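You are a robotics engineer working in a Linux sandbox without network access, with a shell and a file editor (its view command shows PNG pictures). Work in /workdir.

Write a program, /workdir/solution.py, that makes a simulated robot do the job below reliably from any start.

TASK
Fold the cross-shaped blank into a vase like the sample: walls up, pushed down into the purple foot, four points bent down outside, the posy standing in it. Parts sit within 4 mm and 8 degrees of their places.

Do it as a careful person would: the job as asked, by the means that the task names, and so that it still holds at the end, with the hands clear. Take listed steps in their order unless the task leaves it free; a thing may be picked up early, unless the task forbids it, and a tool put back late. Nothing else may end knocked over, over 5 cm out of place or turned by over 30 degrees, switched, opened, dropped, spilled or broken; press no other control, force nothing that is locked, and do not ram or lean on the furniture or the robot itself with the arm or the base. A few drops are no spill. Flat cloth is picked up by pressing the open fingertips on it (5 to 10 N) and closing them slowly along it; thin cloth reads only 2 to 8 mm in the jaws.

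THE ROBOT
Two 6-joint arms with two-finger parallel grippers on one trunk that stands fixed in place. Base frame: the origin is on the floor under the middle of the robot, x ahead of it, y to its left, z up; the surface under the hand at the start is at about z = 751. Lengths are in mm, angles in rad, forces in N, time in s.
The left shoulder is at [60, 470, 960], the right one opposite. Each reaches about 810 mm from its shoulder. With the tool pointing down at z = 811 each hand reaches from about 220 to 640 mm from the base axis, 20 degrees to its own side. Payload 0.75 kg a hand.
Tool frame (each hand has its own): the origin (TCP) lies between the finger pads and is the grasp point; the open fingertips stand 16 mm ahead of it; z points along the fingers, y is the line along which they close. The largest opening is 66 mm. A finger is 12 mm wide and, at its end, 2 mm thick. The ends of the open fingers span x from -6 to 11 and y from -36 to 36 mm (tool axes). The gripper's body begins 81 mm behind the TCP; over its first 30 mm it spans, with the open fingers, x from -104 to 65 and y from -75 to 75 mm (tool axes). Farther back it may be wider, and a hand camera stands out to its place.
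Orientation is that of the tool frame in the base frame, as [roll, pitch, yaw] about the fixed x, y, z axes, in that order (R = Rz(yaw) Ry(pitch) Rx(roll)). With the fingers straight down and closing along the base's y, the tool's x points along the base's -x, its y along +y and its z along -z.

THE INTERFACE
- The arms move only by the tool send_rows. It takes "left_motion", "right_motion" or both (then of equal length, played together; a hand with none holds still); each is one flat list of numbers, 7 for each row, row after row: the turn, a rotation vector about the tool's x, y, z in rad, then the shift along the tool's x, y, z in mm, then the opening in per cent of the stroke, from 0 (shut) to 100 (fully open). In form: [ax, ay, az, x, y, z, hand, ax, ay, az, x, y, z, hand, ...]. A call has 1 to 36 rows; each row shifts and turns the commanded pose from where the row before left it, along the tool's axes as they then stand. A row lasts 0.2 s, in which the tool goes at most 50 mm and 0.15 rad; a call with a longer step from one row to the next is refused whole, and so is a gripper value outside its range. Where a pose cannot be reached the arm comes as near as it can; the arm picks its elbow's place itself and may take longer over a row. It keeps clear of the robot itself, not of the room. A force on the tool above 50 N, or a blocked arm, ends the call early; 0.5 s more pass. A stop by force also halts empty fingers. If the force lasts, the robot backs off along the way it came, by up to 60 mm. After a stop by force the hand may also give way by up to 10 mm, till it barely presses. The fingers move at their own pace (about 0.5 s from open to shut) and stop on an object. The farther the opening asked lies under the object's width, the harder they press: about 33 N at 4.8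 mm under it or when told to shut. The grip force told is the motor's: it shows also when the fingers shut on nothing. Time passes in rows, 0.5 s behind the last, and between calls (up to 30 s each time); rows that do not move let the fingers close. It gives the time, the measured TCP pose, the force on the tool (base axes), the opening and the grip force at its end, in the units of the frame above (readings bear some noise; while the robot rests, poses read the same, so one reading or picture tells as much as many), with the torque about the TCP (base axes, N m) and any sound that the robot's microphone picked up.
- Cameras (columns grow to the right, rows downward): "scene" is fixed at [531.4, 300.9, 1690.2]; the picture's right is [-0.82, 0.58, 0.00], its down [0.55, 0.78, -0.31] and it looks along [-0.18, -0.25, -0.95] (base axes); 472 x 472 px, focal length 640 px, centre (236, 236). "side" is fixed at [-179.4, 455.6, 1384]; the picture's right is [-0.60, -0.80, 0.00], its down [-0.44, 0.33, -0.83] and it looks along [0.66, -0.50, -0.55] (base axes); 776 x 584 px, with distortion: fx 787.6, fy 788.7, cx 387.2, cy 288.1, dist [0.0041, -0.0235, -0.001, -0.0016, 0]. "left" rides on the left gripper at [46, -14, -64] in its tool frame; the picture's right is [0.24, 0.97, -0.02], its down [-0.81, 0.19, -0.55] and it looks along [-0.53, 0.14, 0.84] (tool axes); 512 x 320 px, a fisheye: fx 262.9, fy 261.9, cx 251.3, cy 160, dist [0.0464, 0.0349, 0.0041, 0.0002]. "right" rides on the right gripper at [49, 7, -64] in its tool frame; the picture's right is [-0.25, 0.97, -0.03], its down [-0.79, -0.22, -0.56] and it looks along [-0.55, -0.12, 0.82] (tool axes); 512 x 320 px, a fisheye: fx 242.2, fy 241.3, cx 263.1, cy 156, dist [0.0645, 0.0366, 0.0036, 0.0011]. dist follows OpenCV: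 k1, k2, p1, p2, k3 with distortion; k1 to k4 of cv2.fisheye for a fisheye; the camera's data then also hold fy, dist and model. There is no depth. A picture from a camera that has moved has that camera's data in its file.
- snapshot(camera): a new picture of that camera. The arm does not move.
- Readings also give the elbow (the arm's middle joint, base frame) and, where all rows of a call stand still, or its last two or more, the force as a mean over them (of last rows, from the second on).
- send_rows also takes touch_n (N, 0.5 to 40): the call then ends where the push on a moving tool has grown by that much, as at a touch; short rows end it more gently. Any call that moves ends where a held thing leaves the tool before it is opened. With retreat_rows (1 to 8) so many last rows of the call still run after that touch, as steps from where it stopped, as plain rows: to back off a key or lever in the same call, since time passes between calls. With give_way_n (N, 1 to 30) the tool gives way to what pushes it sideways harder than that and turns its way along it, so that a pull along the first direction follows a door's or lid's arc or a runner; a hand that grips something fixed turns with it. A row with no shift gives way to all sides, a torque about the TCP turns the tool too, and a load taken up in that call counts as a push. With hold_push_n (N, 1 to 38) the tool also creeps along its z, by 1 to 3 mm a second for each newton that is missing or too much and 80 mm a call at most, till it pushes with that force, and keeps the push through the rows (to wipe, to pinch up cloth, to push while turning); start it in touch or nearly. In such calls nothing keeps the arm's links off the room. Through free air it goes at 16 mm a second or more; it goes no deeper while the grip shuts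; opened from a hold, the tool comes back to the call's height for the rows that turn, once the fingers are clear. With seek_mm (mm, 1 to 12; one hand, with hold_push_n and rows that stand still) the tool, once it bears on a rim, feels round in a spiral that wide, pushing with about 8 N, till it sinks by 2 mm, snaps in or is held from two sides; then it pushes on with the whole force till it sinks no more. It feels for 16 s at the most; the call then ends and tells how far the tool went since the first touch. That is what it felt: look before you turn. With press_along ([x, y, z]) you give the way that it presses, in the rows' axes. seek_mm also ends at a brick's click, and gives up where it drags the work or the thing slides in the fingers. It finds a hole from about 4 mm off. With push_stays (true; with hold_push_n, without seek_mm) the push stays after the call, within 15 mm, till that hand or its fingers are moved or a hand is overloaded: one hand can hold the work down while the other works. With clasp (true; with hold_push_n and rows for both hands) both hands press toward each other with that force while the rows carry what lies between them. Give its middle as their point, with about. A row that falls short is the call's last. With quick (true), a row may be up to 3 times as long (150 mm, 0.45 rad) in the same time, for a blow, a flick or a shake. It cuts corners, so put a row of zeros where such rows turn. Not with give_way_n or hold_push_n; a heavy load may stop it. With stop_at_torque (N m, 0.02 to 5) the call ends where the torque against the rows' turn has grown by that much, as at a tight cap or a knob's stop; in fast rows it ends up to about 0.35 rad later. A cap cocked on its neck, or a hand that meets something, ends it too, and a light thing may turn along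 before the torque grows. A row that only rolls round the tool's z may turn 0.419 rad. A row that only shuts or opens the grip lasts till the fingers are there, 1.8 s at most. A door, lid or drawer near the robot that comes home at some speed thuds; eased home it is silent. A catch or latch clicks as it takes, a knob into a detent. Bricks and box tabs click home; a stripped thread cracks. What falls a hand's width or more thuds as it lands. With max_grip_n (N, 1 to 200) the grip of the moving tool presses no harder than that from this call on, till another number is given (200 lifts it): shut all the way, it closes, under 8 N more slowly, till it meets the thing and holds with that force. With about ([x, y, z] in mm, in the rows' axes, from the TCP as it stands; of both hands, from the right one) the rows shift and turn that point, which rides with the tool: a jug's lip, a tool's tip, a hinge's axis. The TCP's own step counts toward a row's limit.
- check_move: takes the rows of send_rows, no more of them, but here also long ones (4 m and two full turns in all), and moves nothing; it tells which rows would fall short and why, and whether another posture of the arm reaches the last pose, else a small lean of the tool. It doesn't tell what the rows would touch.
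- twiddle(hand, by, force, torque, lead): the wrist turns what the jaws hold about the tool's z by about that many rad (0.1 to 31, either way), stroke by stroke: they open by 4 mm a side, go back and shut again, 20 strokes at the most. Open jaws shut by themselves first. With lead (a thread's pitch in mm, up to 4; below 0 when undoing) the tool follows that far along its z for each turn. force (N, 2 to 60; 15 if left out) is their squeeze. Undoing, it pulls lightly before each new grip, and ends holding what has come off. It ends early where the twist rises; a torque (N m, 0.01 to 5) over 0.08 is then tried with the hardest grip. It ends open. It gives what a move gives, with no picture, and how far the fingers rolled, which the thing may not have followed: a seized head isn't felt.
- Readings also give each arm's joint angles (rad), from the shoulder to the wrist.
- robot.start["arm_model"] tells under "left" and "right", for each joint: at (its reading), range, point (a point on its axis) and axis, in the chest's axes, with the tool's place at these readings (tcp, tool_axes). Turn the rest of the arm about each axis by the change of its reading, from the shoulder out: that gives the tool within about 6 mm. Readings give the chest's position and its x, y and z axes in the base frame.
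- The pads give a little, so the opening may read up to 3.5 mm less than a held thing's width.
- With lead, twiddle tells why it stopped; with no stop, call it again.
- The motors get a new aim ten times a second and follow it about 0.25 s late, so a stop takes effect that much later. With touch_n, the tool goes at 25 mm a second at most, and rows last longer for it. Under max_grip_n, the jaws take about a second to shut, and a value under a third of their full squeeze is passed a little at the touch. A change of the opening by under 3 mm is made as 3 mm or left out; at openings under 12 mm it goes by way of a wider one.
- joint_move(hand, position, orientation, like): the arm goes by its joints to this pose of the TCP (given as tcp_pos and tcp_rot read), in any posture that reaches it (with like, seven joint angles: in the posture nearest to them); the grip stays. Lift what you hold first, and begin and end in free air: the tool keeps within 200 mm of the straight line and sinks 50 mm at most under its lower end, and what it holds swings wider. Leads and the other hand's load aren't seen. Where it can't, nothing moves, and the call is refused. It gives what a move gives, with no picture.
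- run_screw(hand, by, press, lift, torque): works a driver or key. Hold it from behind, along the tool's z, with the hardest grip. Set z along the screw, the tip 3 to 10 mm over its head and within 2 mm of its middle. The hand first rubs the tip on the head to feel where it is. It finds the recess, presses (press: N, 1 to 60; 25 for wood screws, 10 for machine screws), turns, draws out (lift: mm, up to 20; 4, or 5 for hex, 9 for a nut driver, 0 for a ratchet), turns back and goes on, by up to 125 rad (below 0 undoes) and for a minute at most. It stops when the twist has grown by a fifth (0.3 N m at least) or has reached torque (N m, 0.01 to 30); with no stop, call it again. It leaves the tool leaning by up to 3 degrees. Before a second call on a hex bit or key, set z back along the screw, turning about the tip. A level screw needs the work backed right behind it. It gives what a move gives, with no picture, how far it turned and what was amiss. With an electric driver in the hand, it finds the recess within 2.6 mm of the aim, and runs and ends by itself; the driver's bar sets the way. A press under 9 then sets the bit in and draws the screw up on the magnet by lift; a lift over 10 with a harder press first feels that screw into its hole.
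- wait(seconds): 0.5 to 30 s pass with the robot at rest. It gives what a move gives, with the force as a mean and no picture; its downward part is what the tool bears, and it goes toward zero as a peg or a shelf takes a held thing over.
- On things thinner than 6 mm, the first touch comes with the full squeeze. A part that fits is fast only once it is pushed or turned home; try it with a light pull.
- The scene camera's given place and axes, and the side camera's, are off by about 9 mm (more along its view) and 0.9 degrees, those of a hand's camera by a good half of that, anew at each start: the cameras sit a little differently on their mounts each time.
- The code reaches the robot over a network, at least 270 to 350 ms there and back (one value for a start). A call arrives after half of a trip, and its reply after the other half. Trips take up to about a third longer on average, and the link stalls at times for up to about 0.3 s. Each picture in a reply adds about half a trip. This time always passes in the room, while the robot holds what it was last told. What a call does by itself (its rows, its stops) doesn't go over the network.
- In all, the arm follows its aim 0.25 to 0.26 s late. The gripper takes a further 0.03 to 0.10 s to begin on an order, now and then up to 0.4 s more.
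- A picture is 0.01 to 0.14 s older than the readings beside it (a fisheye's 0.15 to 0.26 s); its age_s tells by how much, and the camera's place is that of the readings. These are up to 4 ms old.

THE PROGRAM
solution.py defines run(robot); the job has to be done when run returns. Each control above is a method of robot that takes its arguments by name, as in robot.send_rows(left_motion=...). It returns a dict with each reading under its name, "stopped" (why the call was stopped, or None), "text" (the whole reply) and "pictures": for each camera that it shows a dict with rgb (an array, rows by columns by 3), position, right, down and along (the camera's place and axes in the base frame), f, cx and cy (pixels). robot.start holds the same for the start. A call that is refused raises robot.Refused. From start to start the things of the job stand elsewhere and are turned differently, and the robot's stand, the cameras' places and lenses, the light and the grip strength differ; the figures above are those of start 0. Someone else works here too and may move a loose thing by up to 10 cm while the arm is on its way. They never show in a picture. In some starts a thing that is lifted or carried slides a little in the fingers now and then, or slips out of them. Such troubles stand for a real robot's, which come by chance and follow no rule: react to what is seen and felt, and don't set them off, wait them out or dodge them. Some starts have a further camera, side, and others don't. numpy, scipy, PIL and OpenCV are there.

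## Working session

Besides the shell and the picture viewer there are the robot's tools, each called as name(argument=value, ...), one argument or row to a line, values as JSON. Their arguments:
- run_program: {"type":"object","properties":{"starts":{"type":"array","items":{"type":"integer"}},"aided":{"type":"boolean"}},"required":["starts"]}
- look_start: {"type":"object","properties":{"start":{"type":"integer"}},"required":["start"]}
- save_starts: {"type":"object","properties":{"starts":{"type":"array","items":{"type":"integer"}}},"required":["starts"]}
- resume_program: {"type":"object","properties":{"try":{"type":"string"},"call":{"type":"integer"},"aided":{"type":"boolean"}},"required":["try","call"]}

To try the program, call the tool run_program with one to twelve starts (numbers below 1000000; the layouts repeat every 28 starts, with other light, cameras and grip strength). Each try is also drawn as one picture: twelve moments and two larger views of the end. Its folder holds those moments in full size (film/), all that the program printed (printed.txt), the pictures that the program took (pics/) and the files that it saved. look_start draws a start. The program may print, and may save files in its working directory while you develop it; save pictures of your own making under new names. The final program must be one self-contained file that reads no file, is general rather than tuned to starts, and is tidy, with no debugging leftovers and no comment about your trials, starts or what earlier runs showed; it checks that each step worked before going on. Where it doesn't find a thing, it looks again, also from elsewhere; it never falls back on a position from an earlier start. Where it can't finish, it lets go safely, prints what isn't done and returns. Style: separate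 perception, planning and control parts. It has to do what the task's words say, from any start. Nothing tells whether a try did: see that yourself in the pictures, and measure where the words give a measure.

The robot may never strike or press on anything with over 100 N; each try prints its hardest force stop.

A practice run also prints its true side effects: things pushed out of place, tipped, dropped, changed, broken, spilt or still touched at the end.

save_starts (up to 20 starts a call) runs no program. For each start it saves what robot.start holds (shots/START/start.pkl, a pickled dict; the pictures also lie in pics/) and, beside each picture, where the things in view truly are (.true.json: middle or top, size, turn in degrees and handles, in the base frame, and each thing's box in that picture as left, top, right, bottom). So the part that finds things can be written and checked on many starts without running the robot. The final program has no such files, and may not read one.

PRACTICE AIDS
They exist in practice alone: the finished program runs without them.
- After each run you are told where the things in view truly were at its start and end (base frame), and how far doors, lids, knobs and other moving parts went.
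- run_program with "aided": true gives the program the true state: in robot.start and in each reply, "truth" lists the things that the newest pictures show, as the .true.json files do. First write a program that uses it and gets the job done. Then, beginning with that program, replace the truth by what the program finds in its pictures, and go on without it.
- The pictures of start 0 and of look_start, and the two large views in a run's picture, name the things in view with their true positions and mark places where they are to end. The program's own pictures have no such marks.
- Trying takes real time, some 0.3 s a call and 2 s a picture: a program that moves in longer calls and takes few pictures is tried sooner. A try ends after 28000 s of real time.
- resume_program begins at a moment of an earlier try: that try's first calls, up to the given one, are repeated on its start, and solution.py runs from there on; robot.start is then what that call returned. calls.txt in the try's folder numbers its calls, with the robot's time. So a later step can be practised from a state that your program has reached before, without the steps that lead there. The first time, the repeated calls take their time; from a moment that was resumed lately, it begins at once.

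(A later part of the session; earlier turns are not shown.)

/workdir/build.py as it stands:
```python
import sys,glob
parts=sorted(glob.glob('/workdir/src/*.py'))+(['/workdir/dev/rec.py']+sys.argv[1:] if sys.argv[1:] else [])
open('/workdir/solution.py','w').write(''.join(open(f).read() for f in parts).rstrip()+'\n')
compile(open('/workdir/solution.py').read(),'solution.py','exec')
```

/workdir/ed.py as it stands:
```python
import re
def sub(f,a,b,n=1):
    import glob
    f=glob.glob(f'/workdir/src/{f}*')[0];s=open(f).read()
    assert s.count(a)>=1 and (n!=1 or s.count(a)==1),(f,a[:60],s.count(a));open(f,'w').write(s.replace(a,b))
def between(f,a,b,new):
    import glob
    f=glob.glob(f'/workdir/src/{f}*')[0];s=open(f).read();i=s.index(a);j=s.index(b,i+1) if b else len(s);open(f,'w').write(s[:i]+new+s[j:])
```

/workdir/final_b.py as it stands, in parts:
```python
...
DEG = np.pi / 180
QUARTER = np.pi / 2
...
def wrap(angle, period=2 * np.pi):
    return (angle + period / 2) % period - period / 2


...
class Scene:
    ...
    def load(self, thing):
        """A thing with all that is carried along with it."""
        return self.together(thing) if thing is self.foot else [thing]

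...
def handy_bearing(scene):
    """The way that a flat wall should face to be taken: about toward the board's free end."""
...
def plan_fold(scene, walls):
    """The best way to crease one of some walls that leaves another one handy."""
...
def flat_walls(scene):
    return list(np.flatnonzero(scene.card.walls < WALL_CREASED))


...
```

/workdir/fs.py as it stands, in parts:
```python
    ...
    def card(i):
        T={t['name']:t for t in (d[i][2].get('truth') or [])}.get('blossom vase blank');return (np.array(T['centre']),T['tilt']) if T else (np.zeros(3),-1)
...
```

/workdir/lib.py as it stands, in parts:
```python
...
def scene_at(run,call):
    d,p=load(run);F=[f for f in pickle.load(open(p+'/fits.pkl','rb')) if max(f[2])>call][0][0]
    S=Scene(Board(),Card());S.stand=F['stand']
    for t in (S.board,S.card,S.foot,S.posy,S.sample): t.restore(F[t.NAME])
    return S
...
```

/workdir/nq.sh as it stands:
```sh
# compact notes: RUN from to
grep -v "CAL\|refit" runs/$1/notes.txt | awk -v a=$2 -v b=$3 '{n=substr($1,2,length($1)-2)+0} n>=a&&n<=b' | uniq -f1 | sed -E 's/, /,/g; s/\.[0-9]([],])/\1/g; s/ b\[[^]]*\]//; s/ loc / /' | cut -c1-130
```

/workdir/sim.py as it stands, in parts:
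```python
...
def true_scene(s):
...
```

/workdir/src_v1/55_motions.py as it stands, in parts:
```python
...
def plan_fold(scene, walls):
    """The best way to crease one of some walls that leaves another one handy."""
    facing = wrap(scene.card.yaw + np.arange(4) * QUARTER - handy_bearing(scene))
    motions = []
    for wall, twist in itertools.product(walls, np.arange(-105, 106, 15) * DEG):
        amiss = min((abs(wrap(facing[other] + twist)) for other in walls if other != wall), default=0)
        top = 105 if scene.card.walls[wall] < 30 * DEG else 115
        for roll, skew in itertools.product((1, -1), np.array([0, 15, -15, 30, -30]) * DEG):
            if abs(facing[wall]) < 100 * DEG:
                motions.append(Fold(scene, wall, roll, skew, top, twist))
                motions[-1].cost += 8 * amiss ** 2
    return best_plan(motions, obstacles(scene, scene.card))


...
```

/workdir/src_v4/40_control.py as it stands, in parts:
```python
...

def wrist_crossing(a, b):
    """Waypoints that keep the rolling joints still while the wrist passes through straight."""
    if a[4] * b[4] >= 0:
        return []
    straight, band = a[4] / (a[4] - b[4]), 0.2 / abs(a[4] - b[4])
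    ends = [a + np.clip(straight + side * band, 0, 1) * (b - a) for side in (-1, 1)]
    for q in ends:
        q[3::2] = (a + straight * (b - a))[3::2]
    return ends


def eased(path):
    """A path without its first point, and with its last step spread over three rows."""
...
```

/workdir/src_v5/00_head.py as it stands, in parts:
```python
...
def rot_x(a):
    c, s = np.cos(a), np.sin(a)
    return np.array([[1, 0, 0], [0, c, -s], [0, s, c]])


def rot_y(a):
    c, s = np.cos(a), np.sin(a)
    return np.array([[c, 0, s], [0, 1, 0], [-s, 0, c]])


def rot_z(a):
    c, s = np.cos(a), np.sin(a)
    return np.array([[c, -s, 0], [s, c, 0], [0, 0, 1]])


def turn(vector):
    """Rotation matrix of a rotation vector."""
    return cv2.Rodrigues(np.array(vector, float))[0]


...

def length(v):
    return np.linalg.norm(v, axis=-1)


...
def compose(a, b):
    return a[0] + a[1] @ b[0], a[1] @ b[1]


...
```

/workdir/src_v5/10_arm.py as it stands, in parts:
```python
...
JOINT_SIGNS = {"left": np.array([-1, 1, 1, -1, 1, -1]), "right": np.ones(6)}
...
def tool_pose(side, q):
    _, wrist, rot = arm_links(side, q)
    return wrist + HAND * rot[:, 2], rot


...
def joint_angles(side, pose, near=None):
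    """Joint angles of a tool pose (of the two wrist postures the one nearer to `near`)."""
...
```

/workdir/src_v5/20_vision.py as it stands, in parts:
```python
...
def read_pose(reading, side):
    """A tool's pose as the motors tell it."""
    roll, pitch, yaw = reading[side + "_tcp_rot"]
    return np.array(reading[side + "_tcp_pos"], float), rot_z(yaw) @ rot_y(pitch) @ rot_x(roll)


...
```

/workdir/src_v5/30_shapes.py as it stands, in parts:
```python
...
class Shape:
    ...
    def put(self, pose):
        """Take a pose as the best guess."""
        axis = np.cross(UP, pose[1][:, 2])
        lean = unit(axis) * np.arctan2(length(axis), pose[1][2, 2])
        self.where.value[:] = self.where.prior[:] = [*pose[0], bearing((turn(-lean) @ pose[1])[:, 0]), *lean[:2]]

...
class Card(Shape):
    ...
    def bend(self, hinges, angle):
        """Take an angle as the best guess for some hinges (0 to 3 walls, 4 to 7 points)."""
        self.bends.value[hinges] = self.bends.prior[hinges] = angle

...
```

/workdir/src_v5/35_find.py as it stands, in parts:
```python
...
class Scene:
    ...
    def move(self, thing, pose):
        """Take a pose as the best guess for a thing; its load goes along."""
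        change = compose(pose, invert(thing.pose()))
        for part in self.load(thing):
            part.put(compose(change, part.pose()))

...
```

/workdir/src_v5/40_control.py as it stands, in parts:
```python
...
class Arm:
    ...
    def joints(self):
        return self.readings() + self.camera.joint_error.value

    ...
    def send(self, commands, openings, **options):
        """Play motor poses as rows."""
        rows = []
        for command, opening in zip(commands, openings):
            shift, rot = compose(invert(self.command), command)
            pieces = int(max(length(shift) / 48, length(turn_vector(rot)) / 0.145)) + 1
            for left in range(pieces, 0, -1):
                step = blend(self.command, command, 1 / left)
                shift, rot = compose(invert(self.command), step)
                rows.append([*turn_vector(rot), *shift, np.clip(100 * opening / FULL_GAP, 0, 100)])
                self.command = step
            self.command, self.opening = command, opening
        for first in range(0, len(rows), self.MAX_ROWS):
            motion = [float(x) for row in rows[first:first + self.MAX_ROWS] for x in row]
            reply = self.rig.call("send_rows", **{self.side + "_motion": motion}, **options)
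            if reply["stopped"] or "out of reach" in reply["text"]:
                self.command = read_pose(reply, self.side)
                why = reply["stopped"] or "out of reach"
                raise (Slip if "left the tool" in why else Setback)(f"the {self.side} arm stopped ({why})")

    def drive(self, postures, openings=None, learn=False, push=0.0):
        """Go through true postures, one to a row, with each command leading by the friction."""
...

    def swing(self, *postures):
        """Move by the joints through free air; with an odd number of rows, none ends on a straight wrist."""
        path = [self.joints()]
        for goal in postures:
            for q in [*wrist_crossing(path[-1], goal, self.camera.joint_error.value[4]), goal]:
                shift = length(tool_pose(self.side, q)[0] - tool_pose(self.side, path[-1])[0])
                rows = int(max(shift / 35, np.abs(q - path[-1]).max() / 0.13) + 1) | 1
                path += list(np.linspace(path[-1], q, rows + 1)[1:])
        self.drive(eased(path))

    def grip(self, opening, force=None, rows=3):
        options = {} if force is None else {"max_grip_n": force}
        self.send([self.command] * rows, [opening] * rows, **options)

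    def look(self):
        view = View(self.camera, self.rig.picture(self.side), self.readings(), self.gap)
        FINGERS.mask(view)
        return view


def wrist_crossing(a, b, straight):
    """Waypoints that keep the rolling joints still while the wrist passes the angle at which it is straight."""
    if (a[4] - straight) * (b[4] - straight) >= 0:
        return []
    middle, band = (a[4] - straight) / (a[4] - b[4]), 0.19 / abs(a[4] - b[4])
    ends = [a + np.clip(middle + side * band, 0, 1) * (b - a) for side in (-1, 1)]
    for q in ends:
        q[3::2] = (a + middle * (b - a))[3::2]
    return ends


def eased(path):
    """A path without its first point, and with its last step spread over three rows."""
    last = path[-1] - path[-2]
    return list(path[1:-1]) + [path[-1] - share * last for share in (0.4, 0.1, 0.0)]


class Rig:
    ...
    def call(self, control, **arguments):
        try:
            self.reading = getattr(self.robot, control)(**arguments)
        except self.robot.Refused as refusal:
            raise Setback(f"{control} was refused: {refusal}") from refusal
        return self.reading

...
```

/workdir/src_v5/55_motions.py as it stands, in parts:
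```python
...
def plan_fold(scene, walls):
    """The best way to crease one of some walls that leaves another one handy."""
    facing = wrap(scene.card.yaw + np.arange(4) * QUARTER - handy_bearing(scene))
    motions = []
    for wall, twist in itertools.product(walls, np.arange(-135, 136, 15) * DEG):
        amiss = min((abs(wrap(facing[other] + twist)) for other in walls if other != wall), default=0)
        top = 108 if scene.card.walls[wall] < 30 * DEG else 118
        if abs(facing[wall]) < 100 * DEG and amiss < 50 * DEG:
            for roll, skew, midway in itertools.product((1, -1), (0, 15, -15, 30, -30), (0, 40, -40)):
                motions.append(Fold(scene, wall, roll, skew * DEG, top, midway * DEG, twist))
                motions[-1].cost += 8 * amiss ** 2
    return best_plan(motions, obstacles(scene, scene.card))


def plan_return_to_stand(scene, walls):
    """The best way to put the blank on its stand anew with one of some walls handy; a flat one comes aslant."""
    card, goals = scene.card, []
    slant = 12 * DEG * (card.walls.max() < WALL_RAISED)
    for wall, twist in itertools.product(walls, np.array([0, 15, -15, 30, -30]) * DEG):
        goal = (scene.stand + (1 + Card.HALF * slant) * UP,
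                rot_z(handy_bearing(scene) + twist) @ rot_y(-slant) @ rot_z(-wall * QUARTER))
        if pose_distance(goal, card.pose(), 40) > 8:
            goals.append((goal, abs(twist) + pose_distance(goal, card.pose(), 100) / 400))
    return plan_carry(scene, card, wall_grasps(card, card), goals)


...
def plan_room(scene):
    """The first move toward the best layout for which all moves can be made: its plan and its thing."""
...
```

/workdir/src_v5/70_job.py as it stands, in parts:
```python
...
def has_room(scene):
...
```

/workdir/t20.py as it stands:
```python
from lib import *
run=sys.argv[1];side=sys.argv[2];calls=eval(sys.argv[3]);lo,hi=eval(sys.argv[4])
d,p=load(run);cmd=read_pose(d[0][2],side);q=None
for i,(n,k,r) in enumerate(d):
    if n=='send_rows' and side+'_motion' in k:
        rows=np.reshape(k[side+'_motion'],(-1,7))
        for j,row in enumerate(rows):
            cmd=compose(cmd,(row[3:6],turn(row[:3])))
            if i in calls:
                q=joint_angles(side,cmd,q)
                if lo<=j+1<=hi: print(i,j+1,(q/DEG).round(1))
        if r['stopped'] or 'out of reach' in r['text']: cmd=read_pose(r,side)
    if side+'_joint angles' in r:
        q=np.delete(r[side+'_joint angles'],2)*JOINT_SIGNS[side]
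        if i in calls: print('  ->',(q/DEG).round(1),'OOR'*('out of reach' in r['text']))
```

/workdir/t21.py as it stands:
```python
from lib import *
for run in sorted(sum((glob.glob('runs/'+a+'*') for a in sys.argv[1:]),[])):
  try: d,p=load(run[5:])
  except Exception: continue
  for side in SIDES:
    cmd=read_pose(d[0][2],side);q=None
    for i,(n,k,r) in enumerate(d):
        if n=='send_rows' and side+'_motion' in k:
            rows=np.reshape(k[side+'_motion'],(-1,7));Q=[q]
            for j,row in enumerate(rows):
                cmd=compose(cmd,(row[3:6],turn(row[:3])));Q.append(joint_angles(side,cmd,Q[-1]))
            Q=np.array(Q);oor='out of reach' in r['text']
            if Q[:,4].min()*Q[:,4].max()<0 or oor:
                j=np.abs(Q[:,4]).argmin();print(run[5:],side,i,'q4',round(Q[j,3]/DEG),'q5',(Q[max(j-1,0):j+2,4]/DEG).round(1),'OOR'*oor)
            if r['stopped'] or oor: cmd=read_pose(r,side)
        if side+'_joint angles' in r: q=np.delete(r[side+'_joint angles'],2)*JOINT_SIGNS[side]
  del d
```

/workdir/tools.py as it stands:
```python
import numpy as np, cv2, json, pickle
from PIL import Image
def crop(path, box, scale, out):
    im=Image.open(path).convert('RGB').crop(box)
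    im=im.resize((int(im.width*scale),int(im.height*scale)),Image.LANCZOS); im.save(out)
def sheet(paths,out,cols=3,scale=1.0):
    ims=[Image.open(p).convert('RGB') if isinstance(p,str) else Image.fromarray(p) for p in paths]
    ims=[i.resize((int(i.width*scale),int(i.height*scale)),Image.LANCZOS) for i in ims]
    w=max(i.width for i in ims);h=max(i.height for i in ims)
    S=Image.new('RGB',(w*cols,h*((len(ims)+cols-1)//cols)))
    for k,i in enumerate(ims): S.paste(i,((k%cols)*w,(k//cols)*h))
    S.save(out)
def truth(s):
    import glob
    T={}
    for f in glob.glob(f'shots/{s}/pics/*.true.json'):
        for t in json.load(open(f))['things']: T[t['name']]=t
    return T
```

run_program(
  starts=[476002,672021,700024,616018],
  aided=true,
)

```text
start 476002: the program ran to its end; ended at 825 s after 390 calls; force stops 0; side effects: none; picture: runs/046_start476002/film.png
truly, at the start (base frame, mm): purple vase foot middle [499.0, -54.0, 786.0], turned 78.0 degrees; blossom vase blank middle [534.0, 181.0, 798.0], turned 67.0 degrees; paper posy middle [487.0, -196.0, 854.0], turned 1.0 degrees; green origami paper middle [702.0, 713.0, 760.0], its own corners [[628.0, 789.0, 763.0], [626.0, 639.0, 760.0], [776.0, 637.0, 763.0], [778.0, 787.0, 760.0]], 100% lying open; red origami paper middle [713.0, 508.0, 760.0], its own corners [[628.0, 571.0, 760.0], [650.0, 423.0, 763.0], [798.0, 445.0, 760.0], [776.0, 593.0, 763.0]], 100% lying open
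truly, at the end (base frame, mm): purple vase foot middle [499.0, -54.0, 786.0], turned 78.0 degrees; blossom vase blank middle [535.0, 182.0, 798.0], turned -82.0 degrees; paper posy middle [487.0, -196.0, 854.0], turned 1.0 degrees; blossom vase blank front point middle [454.0, 171.0, 863.0], turned to -0.0 degrees (shut -122.0, open 0.0); blossom vase blank left point middle [519.0, 292.0, 797.0], turned to -0.0 degrees (shut -122.0, open 0.0); blossom vase blank left wall middle [526.0, 244.0, 798.0], turned to -1.0 degrees (shut 90.0, open 0.0); blossom vase blank front wall middle [485.0, 175.0, 826.0], turned to 49.3 degrees (shut 90.0, open 0.0)
truly, parts that move: blossom vase blank back point turns from -122 (shut) to 0 (open) degrees: -0 at the start, -0 to -0 on the way, -0 at the end; blossom vase blank back wall turns from 90 (shut) to 0 (open) degrees: -0.1 at the start, -0.1 to 102.1 on the way, 55.1 at the end; blossom vase blank right point turns from -122 (shut) to 0 (open) degrees: -0 at the start, -0 to -0 on the way, 0 at the end; blossom vase blank right wall turns from 90 (shut) to 0 (open) degrees: -0.2 at the start, -0.3 to 97.8 on the way, 44.8 at the end; blossom vase blank left wall turns from 90 (shut) to 0 (open) degrees: -0.1 at the start, -1.6 to 0.2 on the way, -1 at the end; blossom vase blank left point turns from -122 (shut) to 0 (open) degrees: -0 at the start, -0 to -0 on the way, -0 at the end; blossom vase blank front wall turns from 90 (shut) to 0 (open) degrees: -0.1 at the start, -1.4 to 98.5 on the way, 49.3 at the end; blossom vase blank front point turns from -122 (shut) to 0 (open) degrees: -0 at the start, -0 to -0 on the way, -0 at the end
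Setback: the left arm stopped (out of reach).
Not done: walls up; blank set in the foot; blank pushed down; four points bent down; posy standing in the vase.

start 672021: the program ran to its end; ended at 963 s after 405 calls; force stops 0; side effects: none; picture: runs/046_start672021/film.png
truly, at the start (base frame, mm): purple vase foot middle [480.0, -75.0, 783.0], turned -132.0 degrees; blossom vase blank middle [390.0, 102.0, 795.0], turned -73.0 degrees; paper posy middle [485.0, 32.0, 851.0], turned 112.0 degrees; blossom vase blank left wall middle [372.0, 162.0, 795.0], turned to -0.2 degrees (shut 90.0, open 0.0); blossom vase blank front wall middle [330.0, 84.0, 795.0], turned to -0.1 degrees (shut 90.0, open 0.0); blossom vase blank left point middle [359.0, 208.0, 795.0], turned to -0.0 degrees (shut -122.0, open 0.0); blossom vase blank front point middle [284.0, 70.0, 795.0], turned to -0.0 degrees (shut -122.0, open 0.0); blossom vase blank back wall middle [451.0, 120.0, 795.0], turned to -0.1 degrees (shut 90.0, open 0.0); blossom vase blank right wall middle [409.0, 42.0, 795.0], turned to -0.2 degrees (shut 90.0, open 0.0); blossom vase blank back point middle [497.0, 134.0, 795.0], turned to -0.0 degrees (shut -122.0, open 0.0); blossom vase blank right point middle [422.0, -4.0, 795.0], turned to -0.0 degrees (shut -122.0, open 0.0); sample vase middle [473.0, -289.0, 862.0], turned -86.0 degrees; folding board middle [405.0, -48.0, 776.0], turned -86.0 degrees; crumpled green paper ball middle [529.0, 328.0, 770.0], turned -123.0 degrees; cotton swab middle [711.0, 164.0, 794.0], turned -105.0 degrees; cotton swab middle [712.0, 166.0, 794.0], turned -150.0 degrees
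truly, at the end (base frame, mm): purple vase foot middle [408.0, -87.0, 783.0], turned -118.0 degrees; blossom vase blank middle [408.0, -87.0, 769.0], turned 152.0 degrees; paper posy middle [411.0, -80.0, 856.0], turned 146.0 degrees; sample vase middle [473.0, -289.0, 862.0], turned -86.0 degrees; crumpled green paper ball middle [529.0, 328.0, 770.0], turned -123.0 degrees; red origami paper middle [566.0, 433.0, 757.0], its own corners [[481.0, 496.0, 757.0], [503.0, 348.0, 760.0], [652.0, 370.0, 757.0], [629.0, 519.0, 760.0]], 100% lying open; blossom vase blank back point middle [390.0, -122.0, 840.0], turned to -107.4 degrees (shut -122.0, open 0.0); green origami paper middle [555.0, 638.0, 757.0], its own corners [[480.0, 713.0, 760.0], [479.0, 563.0, 757.0], [629.0, 563.0, 761.0], [630.0, 713.0, 757.0]], 100% lying open
truly, parts that move: blossom vase blank left wall turns from 90 (shut) to 0 (open) degrees: -0.2 at the start, -0.5 to 104 on the way, 88.7 at the end; blossom vase blank front wall turns from 90 (shut) to 0 (open) degrees: -0.1 at the start, -0.7 to 105.5 on the way, 88.6 at the end; blossom vase blank left point turns from -122 (shut) to 0 (open) degrees: -0 at the start, -178 to -0 on the way, -107.4 at the end; blossom vase blank front point turns from -122 (shut) to 0 (open) degrees: -0 at the start, -178 to -0 on the way, -107.4 at the end; blossom vase blank back wall turns from 90 (shut) to 0 (open) degrees: -0.1 at the start, -0.1 to 106.1 on the way, 88.7 at the end; blossom vase blank right wall turns from 90 (shut) to 0 (open) degrees: -0.2 at the start, -0.6 to 105.1 on the way, 88.6 at the end; blossom vase blank back point turns from -122 (shut) to 0 (open) degrees: -0 at the start, -178 to -0 on the way, -107.4 at the end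; blossom vase blank right point turns from -122 (shut) to 0 (open) degrees: -0 at the start, -178 to -0 on the way, -107.5 at the end
The vase is finished.

start 700024: the program ran to its end; ended at 961 s after 381 calls; force stops 0; side effects: none; picture: runs/046_start700024/film.png
truly, at the start (base frame, mm): purple vase foot middle [334.0, -35.0, 767.0], turned 145.0 degrees; blossom vase blank middle [333.0, 141.0, 779.0], turned 111.0 degrees; paper posy middle [337.0, -160.0, 834.0], turned -151.0 degrees; blossom vase blank left wall middle [356.0, 82.0, 779.0], turned to -0.2 degrees (shut 90.0, open 0.0); blossom vase blank left point middle [373.0, 37.0, 779.0], turned to -0.0 degrees (shut -122.0, open 0.0); blossom vase blank back wall middle [274.0, 118.0, 779.0], turned to -0.1 degrees (shut 90.0, open 0.0); sample vase middle [438.0, -243.0, 846.0], turned -82.0 degrees; blossom vase blank front wall middle [392.0, 163.0, 779.0], turned to -0.1 degrees (shut 90.0, open 0.0); blossom vase blank right wall middle [311.0, 200.0, 779.0], turned to -0.2 degrees (shut 90.0, open 0.0); blossom vase blank back point middle [230.0, 101.0, 779.0], turned to -0.0 degrees (shut -122.0, open 0.0); blossom vase blank front point middle [437.0, 180.0, 779.0], turned to -0.0 degrees (shut -122.0, open 0.0); folding board middle [352.0, -8.0, 759.0], turned -82.0 degrees; blossom vase blank right point middle [294.0, 245.0, 779.0], turned to -0.0 degrees (shut -122.0, open 0.0); bone folder middle [536.0, -327.0, 744.0], turned 177.0 degrees; cotton swab middle [607.0, 152.0, 780.0], turned -108.0 degrees; cotton swab middle [610.0, 151.0, 780.0], turned 10.0 degrees
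truly, at the end (base frame, mm): purple vase foot middle [342.0, -40.0, 767.0], turned 128.0 degrees; blossom vase blank middle [343.0, -40.0, 753.0], turned -142.0 degrees; paper posy middle [340.0, -34.0, 840.0], turned -154.0 degrees; sample vase middle [439.0, -243.0, 846.0], turned -82.0 degrees; wooden plaque middle [525.0, -446.0, 742.0], turned -79.0 degrees; red origami paper middle [534.0, 426.0, 741.0], its own corners [[449.0, 490.0, 741.0], [470.0, 342.0, 744.0], [619.0, 363.0, 741.0], [598.0, 511.0, 744.0]], 100% lying open; crumpled green paper ball middle [527.0, 317.0, 753.0], turned -108.0 degrees; green origami paper middle [524.0, 631.0, 741.0], its own corners [[451.0, 707.0, 744.0], [448.0, 557.0, 741.0], [598.0, 555.0, 744.0], [600.0, 705.0, 741.0]], 100% lying open; bone folder middle [536.0, -327.0, 744.0], turned 177.0 degrees
truly, parts that move: blossom vase blank left wall turns from 90 (shut) to 0 (open) degrees: -0.2 at the start, -0.8 to 104.1 on the way, 88.9 at the end; blossom vase blank left point turns from -122 (shut) to 0 (open) degrees: -0 at the start, -178 to -0 on the way, -107.4 at the end; blossom vase blank back wall turns from 90 (shut) to 0 (open) degrees: -0.1 at the start, -0.2 to 105.1 on the way, 88.6 at the end; blossom vase blank front wall turns from 90 (shut) to 0 (open) degrees: -0.1 at the start, -0.2 to 104.2 on the way, 88.7 at the end; blossom vase blank right wall turns from 90 (shut) to 0 (open) degrees: -0.2 at the start, -1 to 107.6 on the way, 88.4 at the end; blossom vase blank back point turns from -122 (shut) to 0 (open) degrees: -0 at the start, -178 to -0 on the way, -107.4 at the end; blossom vase blank front point turns from -122 (shut) to 0 (open) degrees: -0 at the start, -178 to -0 on the way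, -107.4 at the end; blossom vase blank right point turns from -122 (shut) to 0 (open) degrees: -0 at the start, -178 to -0 on the way, -107.5 at the end
The vase is finished.

start 616018: the program ran to its end; ended at 1078 s after 415 calls; force stops 0; side effects: none; picture: runs/046_start616018/film.png
truly, at the start (base frame, mm): purple vase foot middle [441.0, -20.0, 772.0], turned -157.0 degrees; blossom vase blank middle [369.0, 124.0, 784.0], turned 104.0 degrees; paper posy middle [314.0, -185.0, 840.0], turned -111.0 degrees; blossom vase blank back wall middle [308.0, 109.0, 784.0], turned to -0.1 degrees (shut 90.0, open 0.0); blossom vase blank back point middle [262.0, 97.0, 784.0], turned to -0.0 degrees (shut -122.0, open 0.0); blossom vase blank left wall middle [384.0, 62.0, 784.0], turned to -0.2 degrees (shut 90.0, open 0.0); blossom vase blank right wall middle [354.0, 185.0, 784.0], turned to -0.2 degrees (shut 90.0, open 0.0); blossom vase blank front wall middle [431.0, 139.0, 784.0], turned to -0.1 degrees (shut 90.0, open 0.0); blossom vase blank left point middle [396.0, 16.0, 784.0], turned to -0.0 degrees (shut -122.0, open 0.0); blossom vase blank right point middle [343.0, 232.0, 784.0], turned to -0.0 degrees (shut -122.0, open 0.0); blossom vase blank front point middle [477.0, 150.0, 784.0], turned to -0.0 degrees (shut -122.0, open 0.0); folding board middle [358.0, -26.0, 765.0], turned -92.0 degrees; crumpled green paper ball middle [521.0, 175.0, 760.0], turned -126.0 degrees; sample vase middle [400.0, -273.0, 851.0], turned -92.0 degrees; red paper vase middle [688.0, 95.0, 766.0], turned -139.0 degrees; red origami paper middle [569.0, 362.0, 746.0], its own corners [[487.0, 430.0, 746.0], [501.0, 281.0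, 749.0], [651.0, 294.0, 746.0], [637.0, 444.0, 749.0]], 100% lying open
truly, at the end (base frame, mm): purple vase foot middle [395.0, -58.0, 772.0], turned -172.0 degrees; blossom vase blank middle [395.0, -58.0, 758.0], turned 8.0 degrees; paper posy middle [390.0, -59.0, 845.0], turned -88.0 degrees; sample vase middle [400.0, -273.0, 851.0], turned -92.0 degrees; wooden plaque middle [550.0, -518.0, 748.0], turned -82.0 degrees; bone folder middle [557.0, -352.0, 749.0], turned 19.0 degrees
truly, parts that move: blossom vase blank back wall turns from 90 (shut) to 0 (open) degrees: -0.1 at the start, -0.5 to 104.6 on the way, 89.1 at the end; blossom vase blank back point turns from -122 (shut) to 0 (open) degrees: -0 at the start, -178 to -0 on the way, -107.3 at the end; blossom vase blank left wall turns from 90 (shut) to 0 (open) degrees: -0.2 at the start, -1.9 to 103.1 on the way, 88.6 at the end; blossom vase blank right wall turns from 90 (shut) to 0 (open) degrees: -0.2 at the start, -1.1 to 106.2 on the way, 88.7 at the end; blossom vase blank front wall turns from 90 (shut) to 0 (open) degrees: -0.1 at the start, -0.2 to 103 on the way, 88.2 at the end; blossom vase blank left point turns from -122 (shut) to 0 (open) degrees: -0 at the start, -178 to -0 on the way, -107.5 at the end; blossom vase blank right point turns from -122 (shut) to 0 (open) degrees: -0 at the start, -178 to -0 on the way, -107.3 at the end; blossom vase blank front point turns from -122 (shut) to 0 (open) degrees: -0 at the start, -178 to -0 on the way, -107.4 at the end
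Setback: the sample was not found.
The vase is finished.
```

```bash
cd /workdir && python build.py && grep -v "CAL" runs/046_start476002/notes.txt | sed -E 's/, /,/g; s/\.[0-9]([],])/\1/g; s/ loc / /' | cut -c1-135
```

```text
[21] #0 0.93 sample [602,-217,770] y-177 t1.1 ERR [-6,-3,3] y-1 T0
[21] #1 0.98 foot [493,-57,769] y-103 t0.1 ERR [-5,-3,2] y-1 T0
[21] #2 0.89 posy [479,-191,771] y-6 t0.2 ERR [-8,-0,3] y-7 T0
[44] cal board [537,26,769] y3 t0.0 ERR [-4,-2,1] y-1 T0
[44] cal blank [532,178,799] y-23 t0.1 b[0,0,0,0,0,0,0,0] ERR [-1,-2,1] y-0 T0 B[0,0,0,0,0,0,0,0]
[44] cal foot [493,-56,769] y-103 t0.2 ERR [-5,-3,2] y-1 T0
[44] cal posy [479,-191,769] y-7 t0.2 ERR [-8,-0,1] y-8 T0
[45] SETBACK the left arm stopped (out of reach)
[56] AT left Fold [-23,15,143,40,-42,73]
[58] shut 0.1 29.3
[61] #3 0.92 blank [537,176,808] y-22 t14.6 b[-1,2,0,-2,0,2,0,1] ERR [-1,-2,0] y1 T15 B[0,1,0,-2,0,0,0,0]
[61] refit [54,1] 0
[73] #4 0.93 blank [534,181,800] y7 t0.8 b[-2,1,59,-1,-3,2,0,-1] ERR [-1,-2,2] y-1 T0 B[0,1,59,-1,0,0,0,0]
[77] AT left Fold [3,31,109,-83,56,43]
[79] shut 0.1 29.0
[82] #5 0.92 blank [533,173,805] y7 t13.7 b[-1,2,58,-2,-1,2,4,0] ERR [-3,-3,0] y-1 T15 B[0,0,57,-1,0,0,0,0]
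[82] refit [52,-1] -1
[94] #6 0.93 blank [562,180,797] y99 t15.2 b[0,53,57,0,1,1,-1,0] ERR [-1,-3,2] y-1 T16 B[0,53,57,0,0,0,0,0]
[102] AT left Carry [-42,28,78,21,63,32]
[107] shut 0.1 29.2
[111] #7 0.91 blank [532,178,911] y97 t7.9 b[0,43,56,-1,0,1,0,-2] ERR [-1,-3,0] y-1 T9 B[0,44,57,0,0,0,0,0]
[125] #8 0.94 blank [532,178,800] y96 t0.1 b[0,44,56,0,0,2,0,-1] ERR [-1,-2,2] y-1 T0 B[0,44,57,0,0,0,0,0]
[130] AT left Fold [2,31,110,-85,56,45]
[132] shut 0.1 28.0
[135] #9 0.92 blank [531,166,806] y96 t15.0 b[0,45,56,0,0,3,0,-1] ERR [-3,-3,1] y-1 T16 B[-1,45,56,0,0,0,0,0]
[135] refit [54,-2] 1
[147] #10 0.95 blank [542,176,800] y-173 t0.2 b[55,45,56,0,4,4,2,0] ERR [-2,-2,2] y-1 T0 B[55,45,56,0,0,0,0,0]
[156] AT left Carry [-51,20,99,41,48,7]
[162] shut 0.1 29.0
[166] #11 0.93 blank [532,179,810] y-173 t5.3 b[51,45,55,0,4,5,0,3] ERR [-2,-2,1] y-1 T6 B[49,45,56,0,0,0,0,0]
[178] #12 0.94 blank [533,179,799] y-173 t0.6 b[50,44,56,0,4,0,1,0] ERR [-1,-2,1] y-1 T0 B[49,45,56,0,0,0,0,0]
[183] AT left Carry [-55,18,107,52,46,-6]
[191] shut 0.1 28.2
[195] #13 0.93 blank [532,179,813] y-158 t1.1 b[50,46,55,0,4,4,-2,3] ERR [-2,-2,2] y-1 T0 B[49,45,56,0,0,0,0,0]
[208] #14 0.95 blank [532,179,800] y-158 t0.1 b[50,44,55,0,3,1,-2,2] ERR [-2,-2,2] y-1 T0 B[49,45,56,0,0,0,0,0]
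[212] AT left Carry [-57,28,90,46,62,-11]
[216] shut 0.1 28.7
[220] #15 0.92 blank [530,181,812] y-173 t0.6 b[50,45,55,0,3,3,-1,4] ERR [-2,-1,1] y-1 T0 B[49,45,56,0,0,0,0,0]
[234] #16 0.95 blank [533,178,799] y-174 t0.8 b[50,43,56,1,4,-1,2,1] ERR [-1,-2,1] y-1 T0 B[49,45,56,0,0,0,0,0]
[238] AT left Carry [-54,18,107,52,45,-6]
[245] shut 0.1 28.5
[249] #17 0.92 blank [533,179,812] y-159 t1.4 b[51,45,55,0,4,4,-2,3] ERR [-3,-2,1] y-1 T1 B[49,45,56,0,0,0,0,0]
[261] #18 0.94 blank [533,177,800] y-159 t0.1 b[49,44,54,-1,4,0,-2,1] ERR [-2,-2,2] y-1 T0 B[49,45,56,-1,0,0,0,0]
[265] AT left Carry [-57,28,90,46,62,-11]
[267] shut 0.1 28.9
[271] #19 0.91 blank [532,177,814] y-174 t0.2 b[51,45,55,0,4,4,-1,4] ERR [-2,-2,1] y-1 T0 B[49,45,56,-1,0,0,0,0]
[285] #20 0.95 blank [530,179,799] y-173 t0.7 b[51,44,55,1,4,0,2,1] ERR [-2,-2,1] y-1 T0 B[50,45,56,-1,0,0,0,0]
[289] AT left Carry [-54,18,107,50,46,-4]
[294] shut 0.1 28.7
[298] #21 0.93 blank [531,178,810] y-158 t1.7 b[51,45,54,0,4,3,-1,3] ERR [-2,-2,2] y-1 T2 B[49,45,56,-1,0,0,0,0]
[311] #22 0.95 blank [532,177,800] y-158 t0.1 b[49,44,54,-1,3,0,-2,2] ERR [-2,-2,2] y-1 T0 B[49,45,56,-1,0,0,0,0]
[315] AT left Carry [-58,28,90,47,62,-12]
[317] shut 0.1 29.4
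[321] #23 0.92 blank [531,178,813] y-174 t0.5 b[51,45,54,0,3,3,-1,4] ERR [-2,-2,2] y-1 T0 B[49,45,56,-1,0,0,0,0]
[334] #24 0.95 blank [532,177,799] y-173 t0.6 b[50,44,55,0,3,0,2,1] ERR [-2,-2,1] y-0 T0 B[49,45,55,-1,0,0,0,0]
[339] AT left Carry [-55,18,107,53,45,-7]
[343] shut 0.1 28.6
[347] #25 0.92 blank [532,179,811] y-158 t1.1 b[50,46,54,0,3,4,-2,3] ERR [-3,-2,1] y-1 T1 B[49,45,55,-1,0,0,0,0]
[360] #26 0.95 blank [532,180,800] y-159 t0.1 b[52,44,54,-1,3,0,-3,2] ERR [-2,-2,2] y-1 T0 B[51,45,55,-1,0,0,0,0]
[365] AT left Carry [-56,27,90,43,62,-8]
[369] shut 0.1 29.3
[373] #27 0.92 blank [530,179,811] y-173 t1.9 b[51,45,54,0,3,4,-1,4] ERR [-2,-2,1] y-1 T2 B[49,45,55,-1,0,0,0,0]
[387] #28 0.95 blank [532,179,799] y-173 t0.5 b[50,44,55,0,4,0,2,1] ERR [-2,-2,1] y-1 T0 B[49,45,55,-1,0,0,0,0]
[388] cpu 57
[390] END | blank [535,182,798] y-82 t0 |  foot [499,-54,786] y78 t0 |  posy [487,-196,854] y1 t0 | wall 49.3 44.8 55.1 -1.0 | point -0
```

```bash
cd /workdir && cmp solution.py final_b.py && python t21.py 046 044 | cut -c1-80; python - <<'EOF'
from lib import *
d,p=load('046_start476002')
t=d[45][2]['text'];j=t.index('out of reach');print(t[j-12:j+160]);del d
S=scene_at('046_start476002',160)
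pickle.dump({t.NAME:[u.value.copy() for u in t.unknowns] for t in (S.board,S.card,S.foot,S.posy,S.sample)}|{'stand':S.stand},open('/tmp/S476.pkl','wb'))
print(S.card.walls/DEG,flat_walls(S),(wrap(S.card.yaw+np.arange(4)*QUARTER-handy_bearing(S))/DEG).round())
for w in ([1,3],[1],[3]):
    t=time.time();p=plan_fold(S,w);print(w,p and (p.side,p.cost,p.motion.wall,(p.motion.yaws-S.card.yaw)/DEG),round(time.time()-t,1))
EOF
python t20.py 046_start476002 left "(45,)" "(1,36)" | awk '{print}' | sed -n 14,28p; cat sim.py | head -60
```

```text
044_start280009 left 167 q4 88 q5 [ 6.2  1.8 -2.5] 
044_start280009 left 190 q4 80 q5 [-10.6  -3.4   3.9] 
044_start308026 left 161 q4 93 q5 [ 6.3  1.9 -2.4] 
044_start308026 left 182 q4 69 q5 [-10.9  -3.6   3.7] 
046_start476002 left 45 q4 52 q5 [10.8  3.5 -3.8] OOR
046_start476002 left 52 q4 25 q5 [10.8  3.5 -3.8] 
046_start476002 left 67 q4 118 q5 [-10.5  -3.3   4. ] 
046_start672021 left 229 q4 -95 q5 [10.7  3.4 -3.9] 
046_start672021 left 247 q4 -95 q5 [-10.3  -3.1   4.2] 
]
left hand out of reach, approached as far as the arm can: row 12 (row 12: the arm can't take that pose from this posture; short by 8.0 mm and 0.035 rad)
right_tcp_pos: [3
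[54.92 44.87 56.19 -0.06] [np.int64(1), np.int64(3)] [  91. -179.  -89.    1.]
[1, 3] None 0.2
[1] None 0.0
[3] ('left', np.float64(0.4036939631002826), 3, array([0., 0., 0.])) 1.5
45 14 [-29.3  10.  129.2  52.3 -13.3  91.9]
45 15 [-28.4   9.4 130.6  51.8 -15.5  88.5]
45 16 [-27.5   8.6 132.1  51.6 -17.8  84.7]
45 17 [-26.6   8.  133.5  51.1 -20.1  81.3]
45 18 [-25.6   7.2 135.   50.9 -22.3  77.6]
45 19 [-24.7   6.6 136.4  50.5 -24.6  74.1]
45 20 [-23.8   5.8 137.9  50.3 -26.9  70.4]
45 21 [-22.9   5.2 139.3  49.9 -29.1  66.9]
45 22 [-21.9   4.4 140.8  49.6 -31.4  63.2]
45 23 [-21.    3.8 142.2  49.2 -33.7  59.7]
45 24 [-21.    8.6 142.5  45.5 -36.4  65. ]
45 25 [-21.   12.2 142.8  41.8 -39.1  69.7]
45 26 [-21.   14.4 143.   39.5 -40.7  72.5]
45 27 [-21.   15.5 143.1  38.4 -41.5  73.9]
45 28 [-21.   15.8 143.1  38.1 -41.8  74.3]
from lib import *
from tools import truth
def true_scene(s):
    T=truth(s);S=Scene.__new__(Scene);b=T['folding board']
    S.board=Board((np.array([*b['centre'][:2],b['foot_top_z'][0]+8]),rot_z(wrap((b['yaw']+90)*DEG,np.pi))))
    S.card,S.foot,S.posy,S.sample=Card(),Foot(),Posy(),Sample()
    z=S.board.position[2]
    t=T['blossom vase blank'];S.card.put((np.array([*t['centre'][:2],z+30.5]),rot_z(t['yaw']*DEG)));S.stand=S.card.position
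    t=T['purple vase foot'];S.foot.put((np.array([*t['centre'][:2],z]),rot_z(t['yaw']*DEG)))
    t=T['paper posy'];S.posy.put((place((np.array([*t['centre'][:2],z]),rot_z(t['yaw']*DEG)),[0,4.6,0]),rot_z(t['yaw']*DEG)))
    S.sample.put((S.board.world([51,-245,0]),S.board.pose()[1]))
    S.loose=(S.foot,S.card,S.posy);S.doubtful={}
    if s==27:
        vs=list(views_of('021_start27').values())[14:];S.posy=Posy();S.locate(S.posy,vs);S.loose=(S.foot,S.card,S.posy)
    return S
def dry(S,o):
    t0=time.time();o=[o]
    class W:
        scene=S
        def carry(s,P,th,into=None):
            if not P: raise Setback(th.NAME)
            g=P.motion.path[-1];o.append(f'{th.NAME[0]}{length(g[0]-th.position):.0f}{P.side[0]}');S.move(th,g)
    tried=[]
    while stage:=next_stage(S,tried):
        tried.append(stage)
        try:
            if stage.action is raise_wall:
                P=plan_fold(S,flat_walls(S))
                if not P: W().carry(plan_return_to_stand(S,flat_walls(S)),S.card);S.card.put((S.stand,rot_z(S.card.yaw)));continue
                m=P.motion;o.append(f'{P.side[0].upper()}{"s"*bool(m.skew)}{"m"*bool(m.yaws[1]!=m.yaws[0])}');S.card.put(m.result);S.card.bend(m.wall,58*DEG)
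            elif stage.action is push_down:
                P=plan_press(S);o.append(f'[{apart(S.foot.position,S.posy.position):.0f},{apart(S.foot.position,S.sample.position):.0f},{apart(S.foot.position,nearer_shoulder(S.foot.position)):.0f}]'+(P.side[0] if P else 'PRESS!!'));S.card.put((S.foot.position+4*UP,rot_z(S.foot.yaw)));S.card.bend([0,1,2,3],87*DEG)
            elif stage.action is bend_point:
                P=plan_bend(S,upright_points(S));o.append(P.side[0]+'*'*int(P.motion.cost>0) if P else 'BEND!!');S.card.bend(4+(P.motion.wall if P else upright_points(S)[0]),108*DEG)
            else: stage.action(W())
        except Setback as e: o.append(f'{str(e)[:7]}!!');tried+=[stage]*2
    print(*o,'' if is_planted(S) else 'FAIL!!',f'{time.time()-t0:.0f}s',flush=True)
if __name__=='__main__':
  for s in map(int,sys.argv[1:]): dry(true_scene(s),f'{s}:')
```

```bash
cd /workdir && python - <<'EOF'
from lib import *
d,p=load('043');side='left';cmd=read_pose(d[0][2],side);R={}
for i,(n,k,r) in enumerate(d):
    if n=='send_rows' and 'left_motion' in k:
        rows=np.reshape(k['left_motion'],(-1,7))
        for row in rows: cmd=compose(cmd,(row[3:6],turn(row[:3])))
        if 'out of reach' in r['text']: cmd=read_pose(r,side);continue
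        tag='rest' if np.abs(rows[:,:6]).max()<1e-6 else 'rows'
    elif n=='joint_move':
        a,b,c=k['orientation'];cmd=(np.array(k['position']),rot_z(c)@rot_y(b)@rot_x(a));tag='jm';txt=r['text']
    else: continue
    q=np.delete(r['left_joint angles'],2)*JOINT_SIGNS[side]
    if i>10: R.setdefault((tag,q[4]>0),[]).append((joint_angles(side,cmd,q)-q)/DEG)
for k in sorted(R,key=lambda k:k[::-1]): print(k,len(R[k]),np.mean(R[k],0),np.std(R[k],0))
print([l for l in txt.split('\n') if not l.startswith(('left_','right_','chest'))])
EOF
```

```text
('jm', np.False_) 18 [-0.16 -0.38 -0.23 -0.13 -0.31 -0.03] [0.12 0.26 0.12 0.96 0.25 0.88]
('rest', np.False_) 14 [-0.17 -0.29 -0.22 -0.15 -0.22  0.  ] [0.08 0.05 0.13 0.91 0.19 0.82]
('rows', np.False_) 39 [-0.24 -0.22 -0.74 -0.22 -0.27  0.  ] [0.21 0.21 0.22 1.49 0.25 1.46]
('jm', np.True_) 28 [ 0.1  -1.16 -0.35  0.09  0.1  -0.21] [0.17 0.41 0.36 0.82 0.28 0.83]
('rest', np.True_) 14 [ 0.16 -1.35 -0.22 -0.11  0.1   0.02] [0.08 0.06 0.09 0.89 0.17 0.86]
('rows', np.True_) 40 [ 0.26 -1.32 -0.76  0.02  0.2  -0.05] [0.24 0.26 0.14 1.37 0.25 1.4 ]
['time: 313.9']
```

```bash
cd /workdir && python - <<'EOF'
from ed import *
between('40','    def swing(self','    def grip(','''    def swing(self, *postures):
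        """Move by the joints through free air."""
        def leg(q):
            shift = length(tool_pose(self.side, q)[0] - tool_pose(self.side, path[-1])[0])
            rows = int(max(shift / 35, np.abs(q - path[-1]).max() / 0.13)) + 1
            return list(np.linspace(path[-1], q, rows + 1)[1:])

        path = [self.joints()]
        for goal in postures:
            if crossing := wrist_crossing(path[-1], goal):
                self.drive(eased(path + leg(crossing[0])))
                self.flip_wrist(crossing[1])
                path = [self.joints()]
                path += leg(crossing[1])
            path += leg(goal)
        self.drive(eased(path))

    def flip_wrist(self, posture):
        """Pass through a straight wrist, where rows can fall short; if that is refused, nothing moves."""
        q = posture - self.camera.joint_error.value
        position, rot = tool_pose(self.side, q)
        like = np.insert(q * JOINT_SIGNS[self.side], 2, 0).tolist()
        try:
            reply = self.rig.call("joint_move", hand=self.side, position=position.tolist(),
                                  orientation=roll_pitch_yaw(rot), like=like)
        except Setback:
            return
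        self.command = position, rot
        self.heed(reply)

''')
sub('40','''            reply = self.rig.call("send_rows", **{self.side + "_motion": motion}, **options)
            if reply["stopped"] or "out of reach" in reply["text"]:
                self.command = read_pose(reply, self.side)
                why = reply["stopped"] or "out of reach"
                raise (Slip if "left the tool" in why else Setback)(f"the {self.side} arm stopped ({why})")
''','''            self.heed(self.rig.call("send_rows", **{self.side + "_motion": motion}, **options))

    def heed(self, reply):
        """Raise a setback if a move has ended early."""
        if reply["stopped"] or "out of reach" in reply["text"]:
            self.command = read_pose(reply, self.side)
            why = reply["stopped"] or "out of reach"
            raise (Slip if "left the tool" in why else Setback)(f"the {self.side} arm stopped ({why})")
''')
between('40','def wrist_crossing','def eased','''def wrist_crossing(a, b):
    """Waypoints that keep the rolling joints still while the wrist passes through straight."""
    if a[4] * b[4] >= 0:
        return []
    straight, band = a[4] / (a[4] - b[4]), 0.25 / abs(a[4] - b[4])
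    ends = [a + np.clip(straight + side * band, 0, 1) * (b - a) for side in (-1, 1)]
    for q in ends:
        q[3::2] = (a + straight * (b - a))[3::2]
    return ends


''')
sub('00','''def length(v):''','''def roll_pitch_yaw(rot):
    return np.arctan2([rot[2, 1], -rot[2, 0], rot[1, 0]], [rot[2, 2], np.hypot(*rot[2, 1:]), rot[0, 0]]).tolist()


def length(v):''')
sub('55','''    """The best way to crease one of some walls that leaves another one handy."""''','''    """The best way to crease one of some walls that leaves another one as handy as can be."""''')
sub('55',''' < 100 * DEG and amiss < 50 * DEG:''',''' < 100 * DEG:''')
sub('55','''np.array([0, 15, -15, 30, -30]) * DEG):
        goal =''','''np.array([0, 15, -15, 30, -30, 60, -60, 100, -100]) * DEG):
        goal =''')
sub('55','''goals.append((goal, abs(twist) + pose''','''goals.append((goal, abs(twist) + 2 * twist ** 4 + pose''')
EOF
awk 'length>120' src/*.py; cat par.sh
cat > s8.py <<'EOF'
from sim import *
import lib
def walls_only(S,o):
    o=[o];t0=time.time()
    for n in range(14):
        if not flat_walls(S): break
        P=plan_fold(S,flat_walls(S))
        if P: m=P.motion;o.append(f'{P.side[0].upper()}{(m.yaws[2]-m.yaws[0])/DEG:.0f}');S.card.put(m.result);S.card.bend(m.wall,58*DEG);continue
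        P=plan_return_to_stand(S,flat_walls(S))
        if not P: o.append('STUCK');break
        y=S.card.yaw;S.move(S.card,P.motion.path[-1]);S.card.put((S.stand,rot_z(S.card.yaw)));o.append(f'c{wrap(S.card.yaw-y)/DEG:.0f}')
    if flat_walls(S) or len(o)>7: print(*o,'FAIL'*bool(flat_walls(S)),f'{time.time()-t0:.0f}s',flush=True)
    return len(o)-1
if __name__=='__main__':
  for s in map(int,sys.argv[1:]):
    rng=np.random.default_rng(s);N=[]
    S=true_scene(s)
    for _ in range(4):
        if not has_room(S): P,th=plan_room(S);S.move(th,P.motion.path[-1])
    for k in range(24 if s==2 else 8):
        w=rng.choice([0,0,22,35,44,57,57,57],4);y=rng.uniform(-180,180);S.card.put((S.stand,rot_z(y*DEG)));S.card.bend(range(4),w*DEG)
        N.append(walls_only(S,f'{s} {w} {y:.0f}:'))
    print(s,N,flush=True)
EOF
export OMP_NUM_THREADS=1 OPENBLAS_NUM_THREADS=1; (timeout 550 python s8.py 2 16 > /tmp/a.txt 2>&1 &  timeout 550 python s8.py 0 8 15 20 23 > /tmp/b.txt 2>&1; wait); cat /tmp/a.txt /tmp/b.txt
```

```text
export OMP_NUM_THREADS=1 OPENBLAS_NUM_THREADS=1; (python $1 0 1 2 3 4 5 6 7 8 9 10 11 12 13 > /tmp/a.txt 2>&1 & python $1 14 15 16 45 18 19 20 21 22 23 24 25 26 27 > /tmp/b.txt 2>&1; wait); cat /tmp/a.txt /tmp/b.txt
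2 [4, 4, 2, 4, 1, 1, 4, 2, 1, 3, 2, 3, 4, 4, 3, 3, 4, 3, 2, 3, 4, 4, 4, 3]
16 [4, 5, 4, 3, 4, 3, 2, 3]
0 [2, 4, 2, 4, 3, 2, 4, 3]
8 [2, 0, 4, 4, 4, 3, 3, 4]
15 [0, 4, 3, 3, 4, 2, 2, 4]
20 [4, 4, 2, 2, 3, 2, 2, 3]
23 [2, 3, 4, 2, 4, 4, 4, 4]
```

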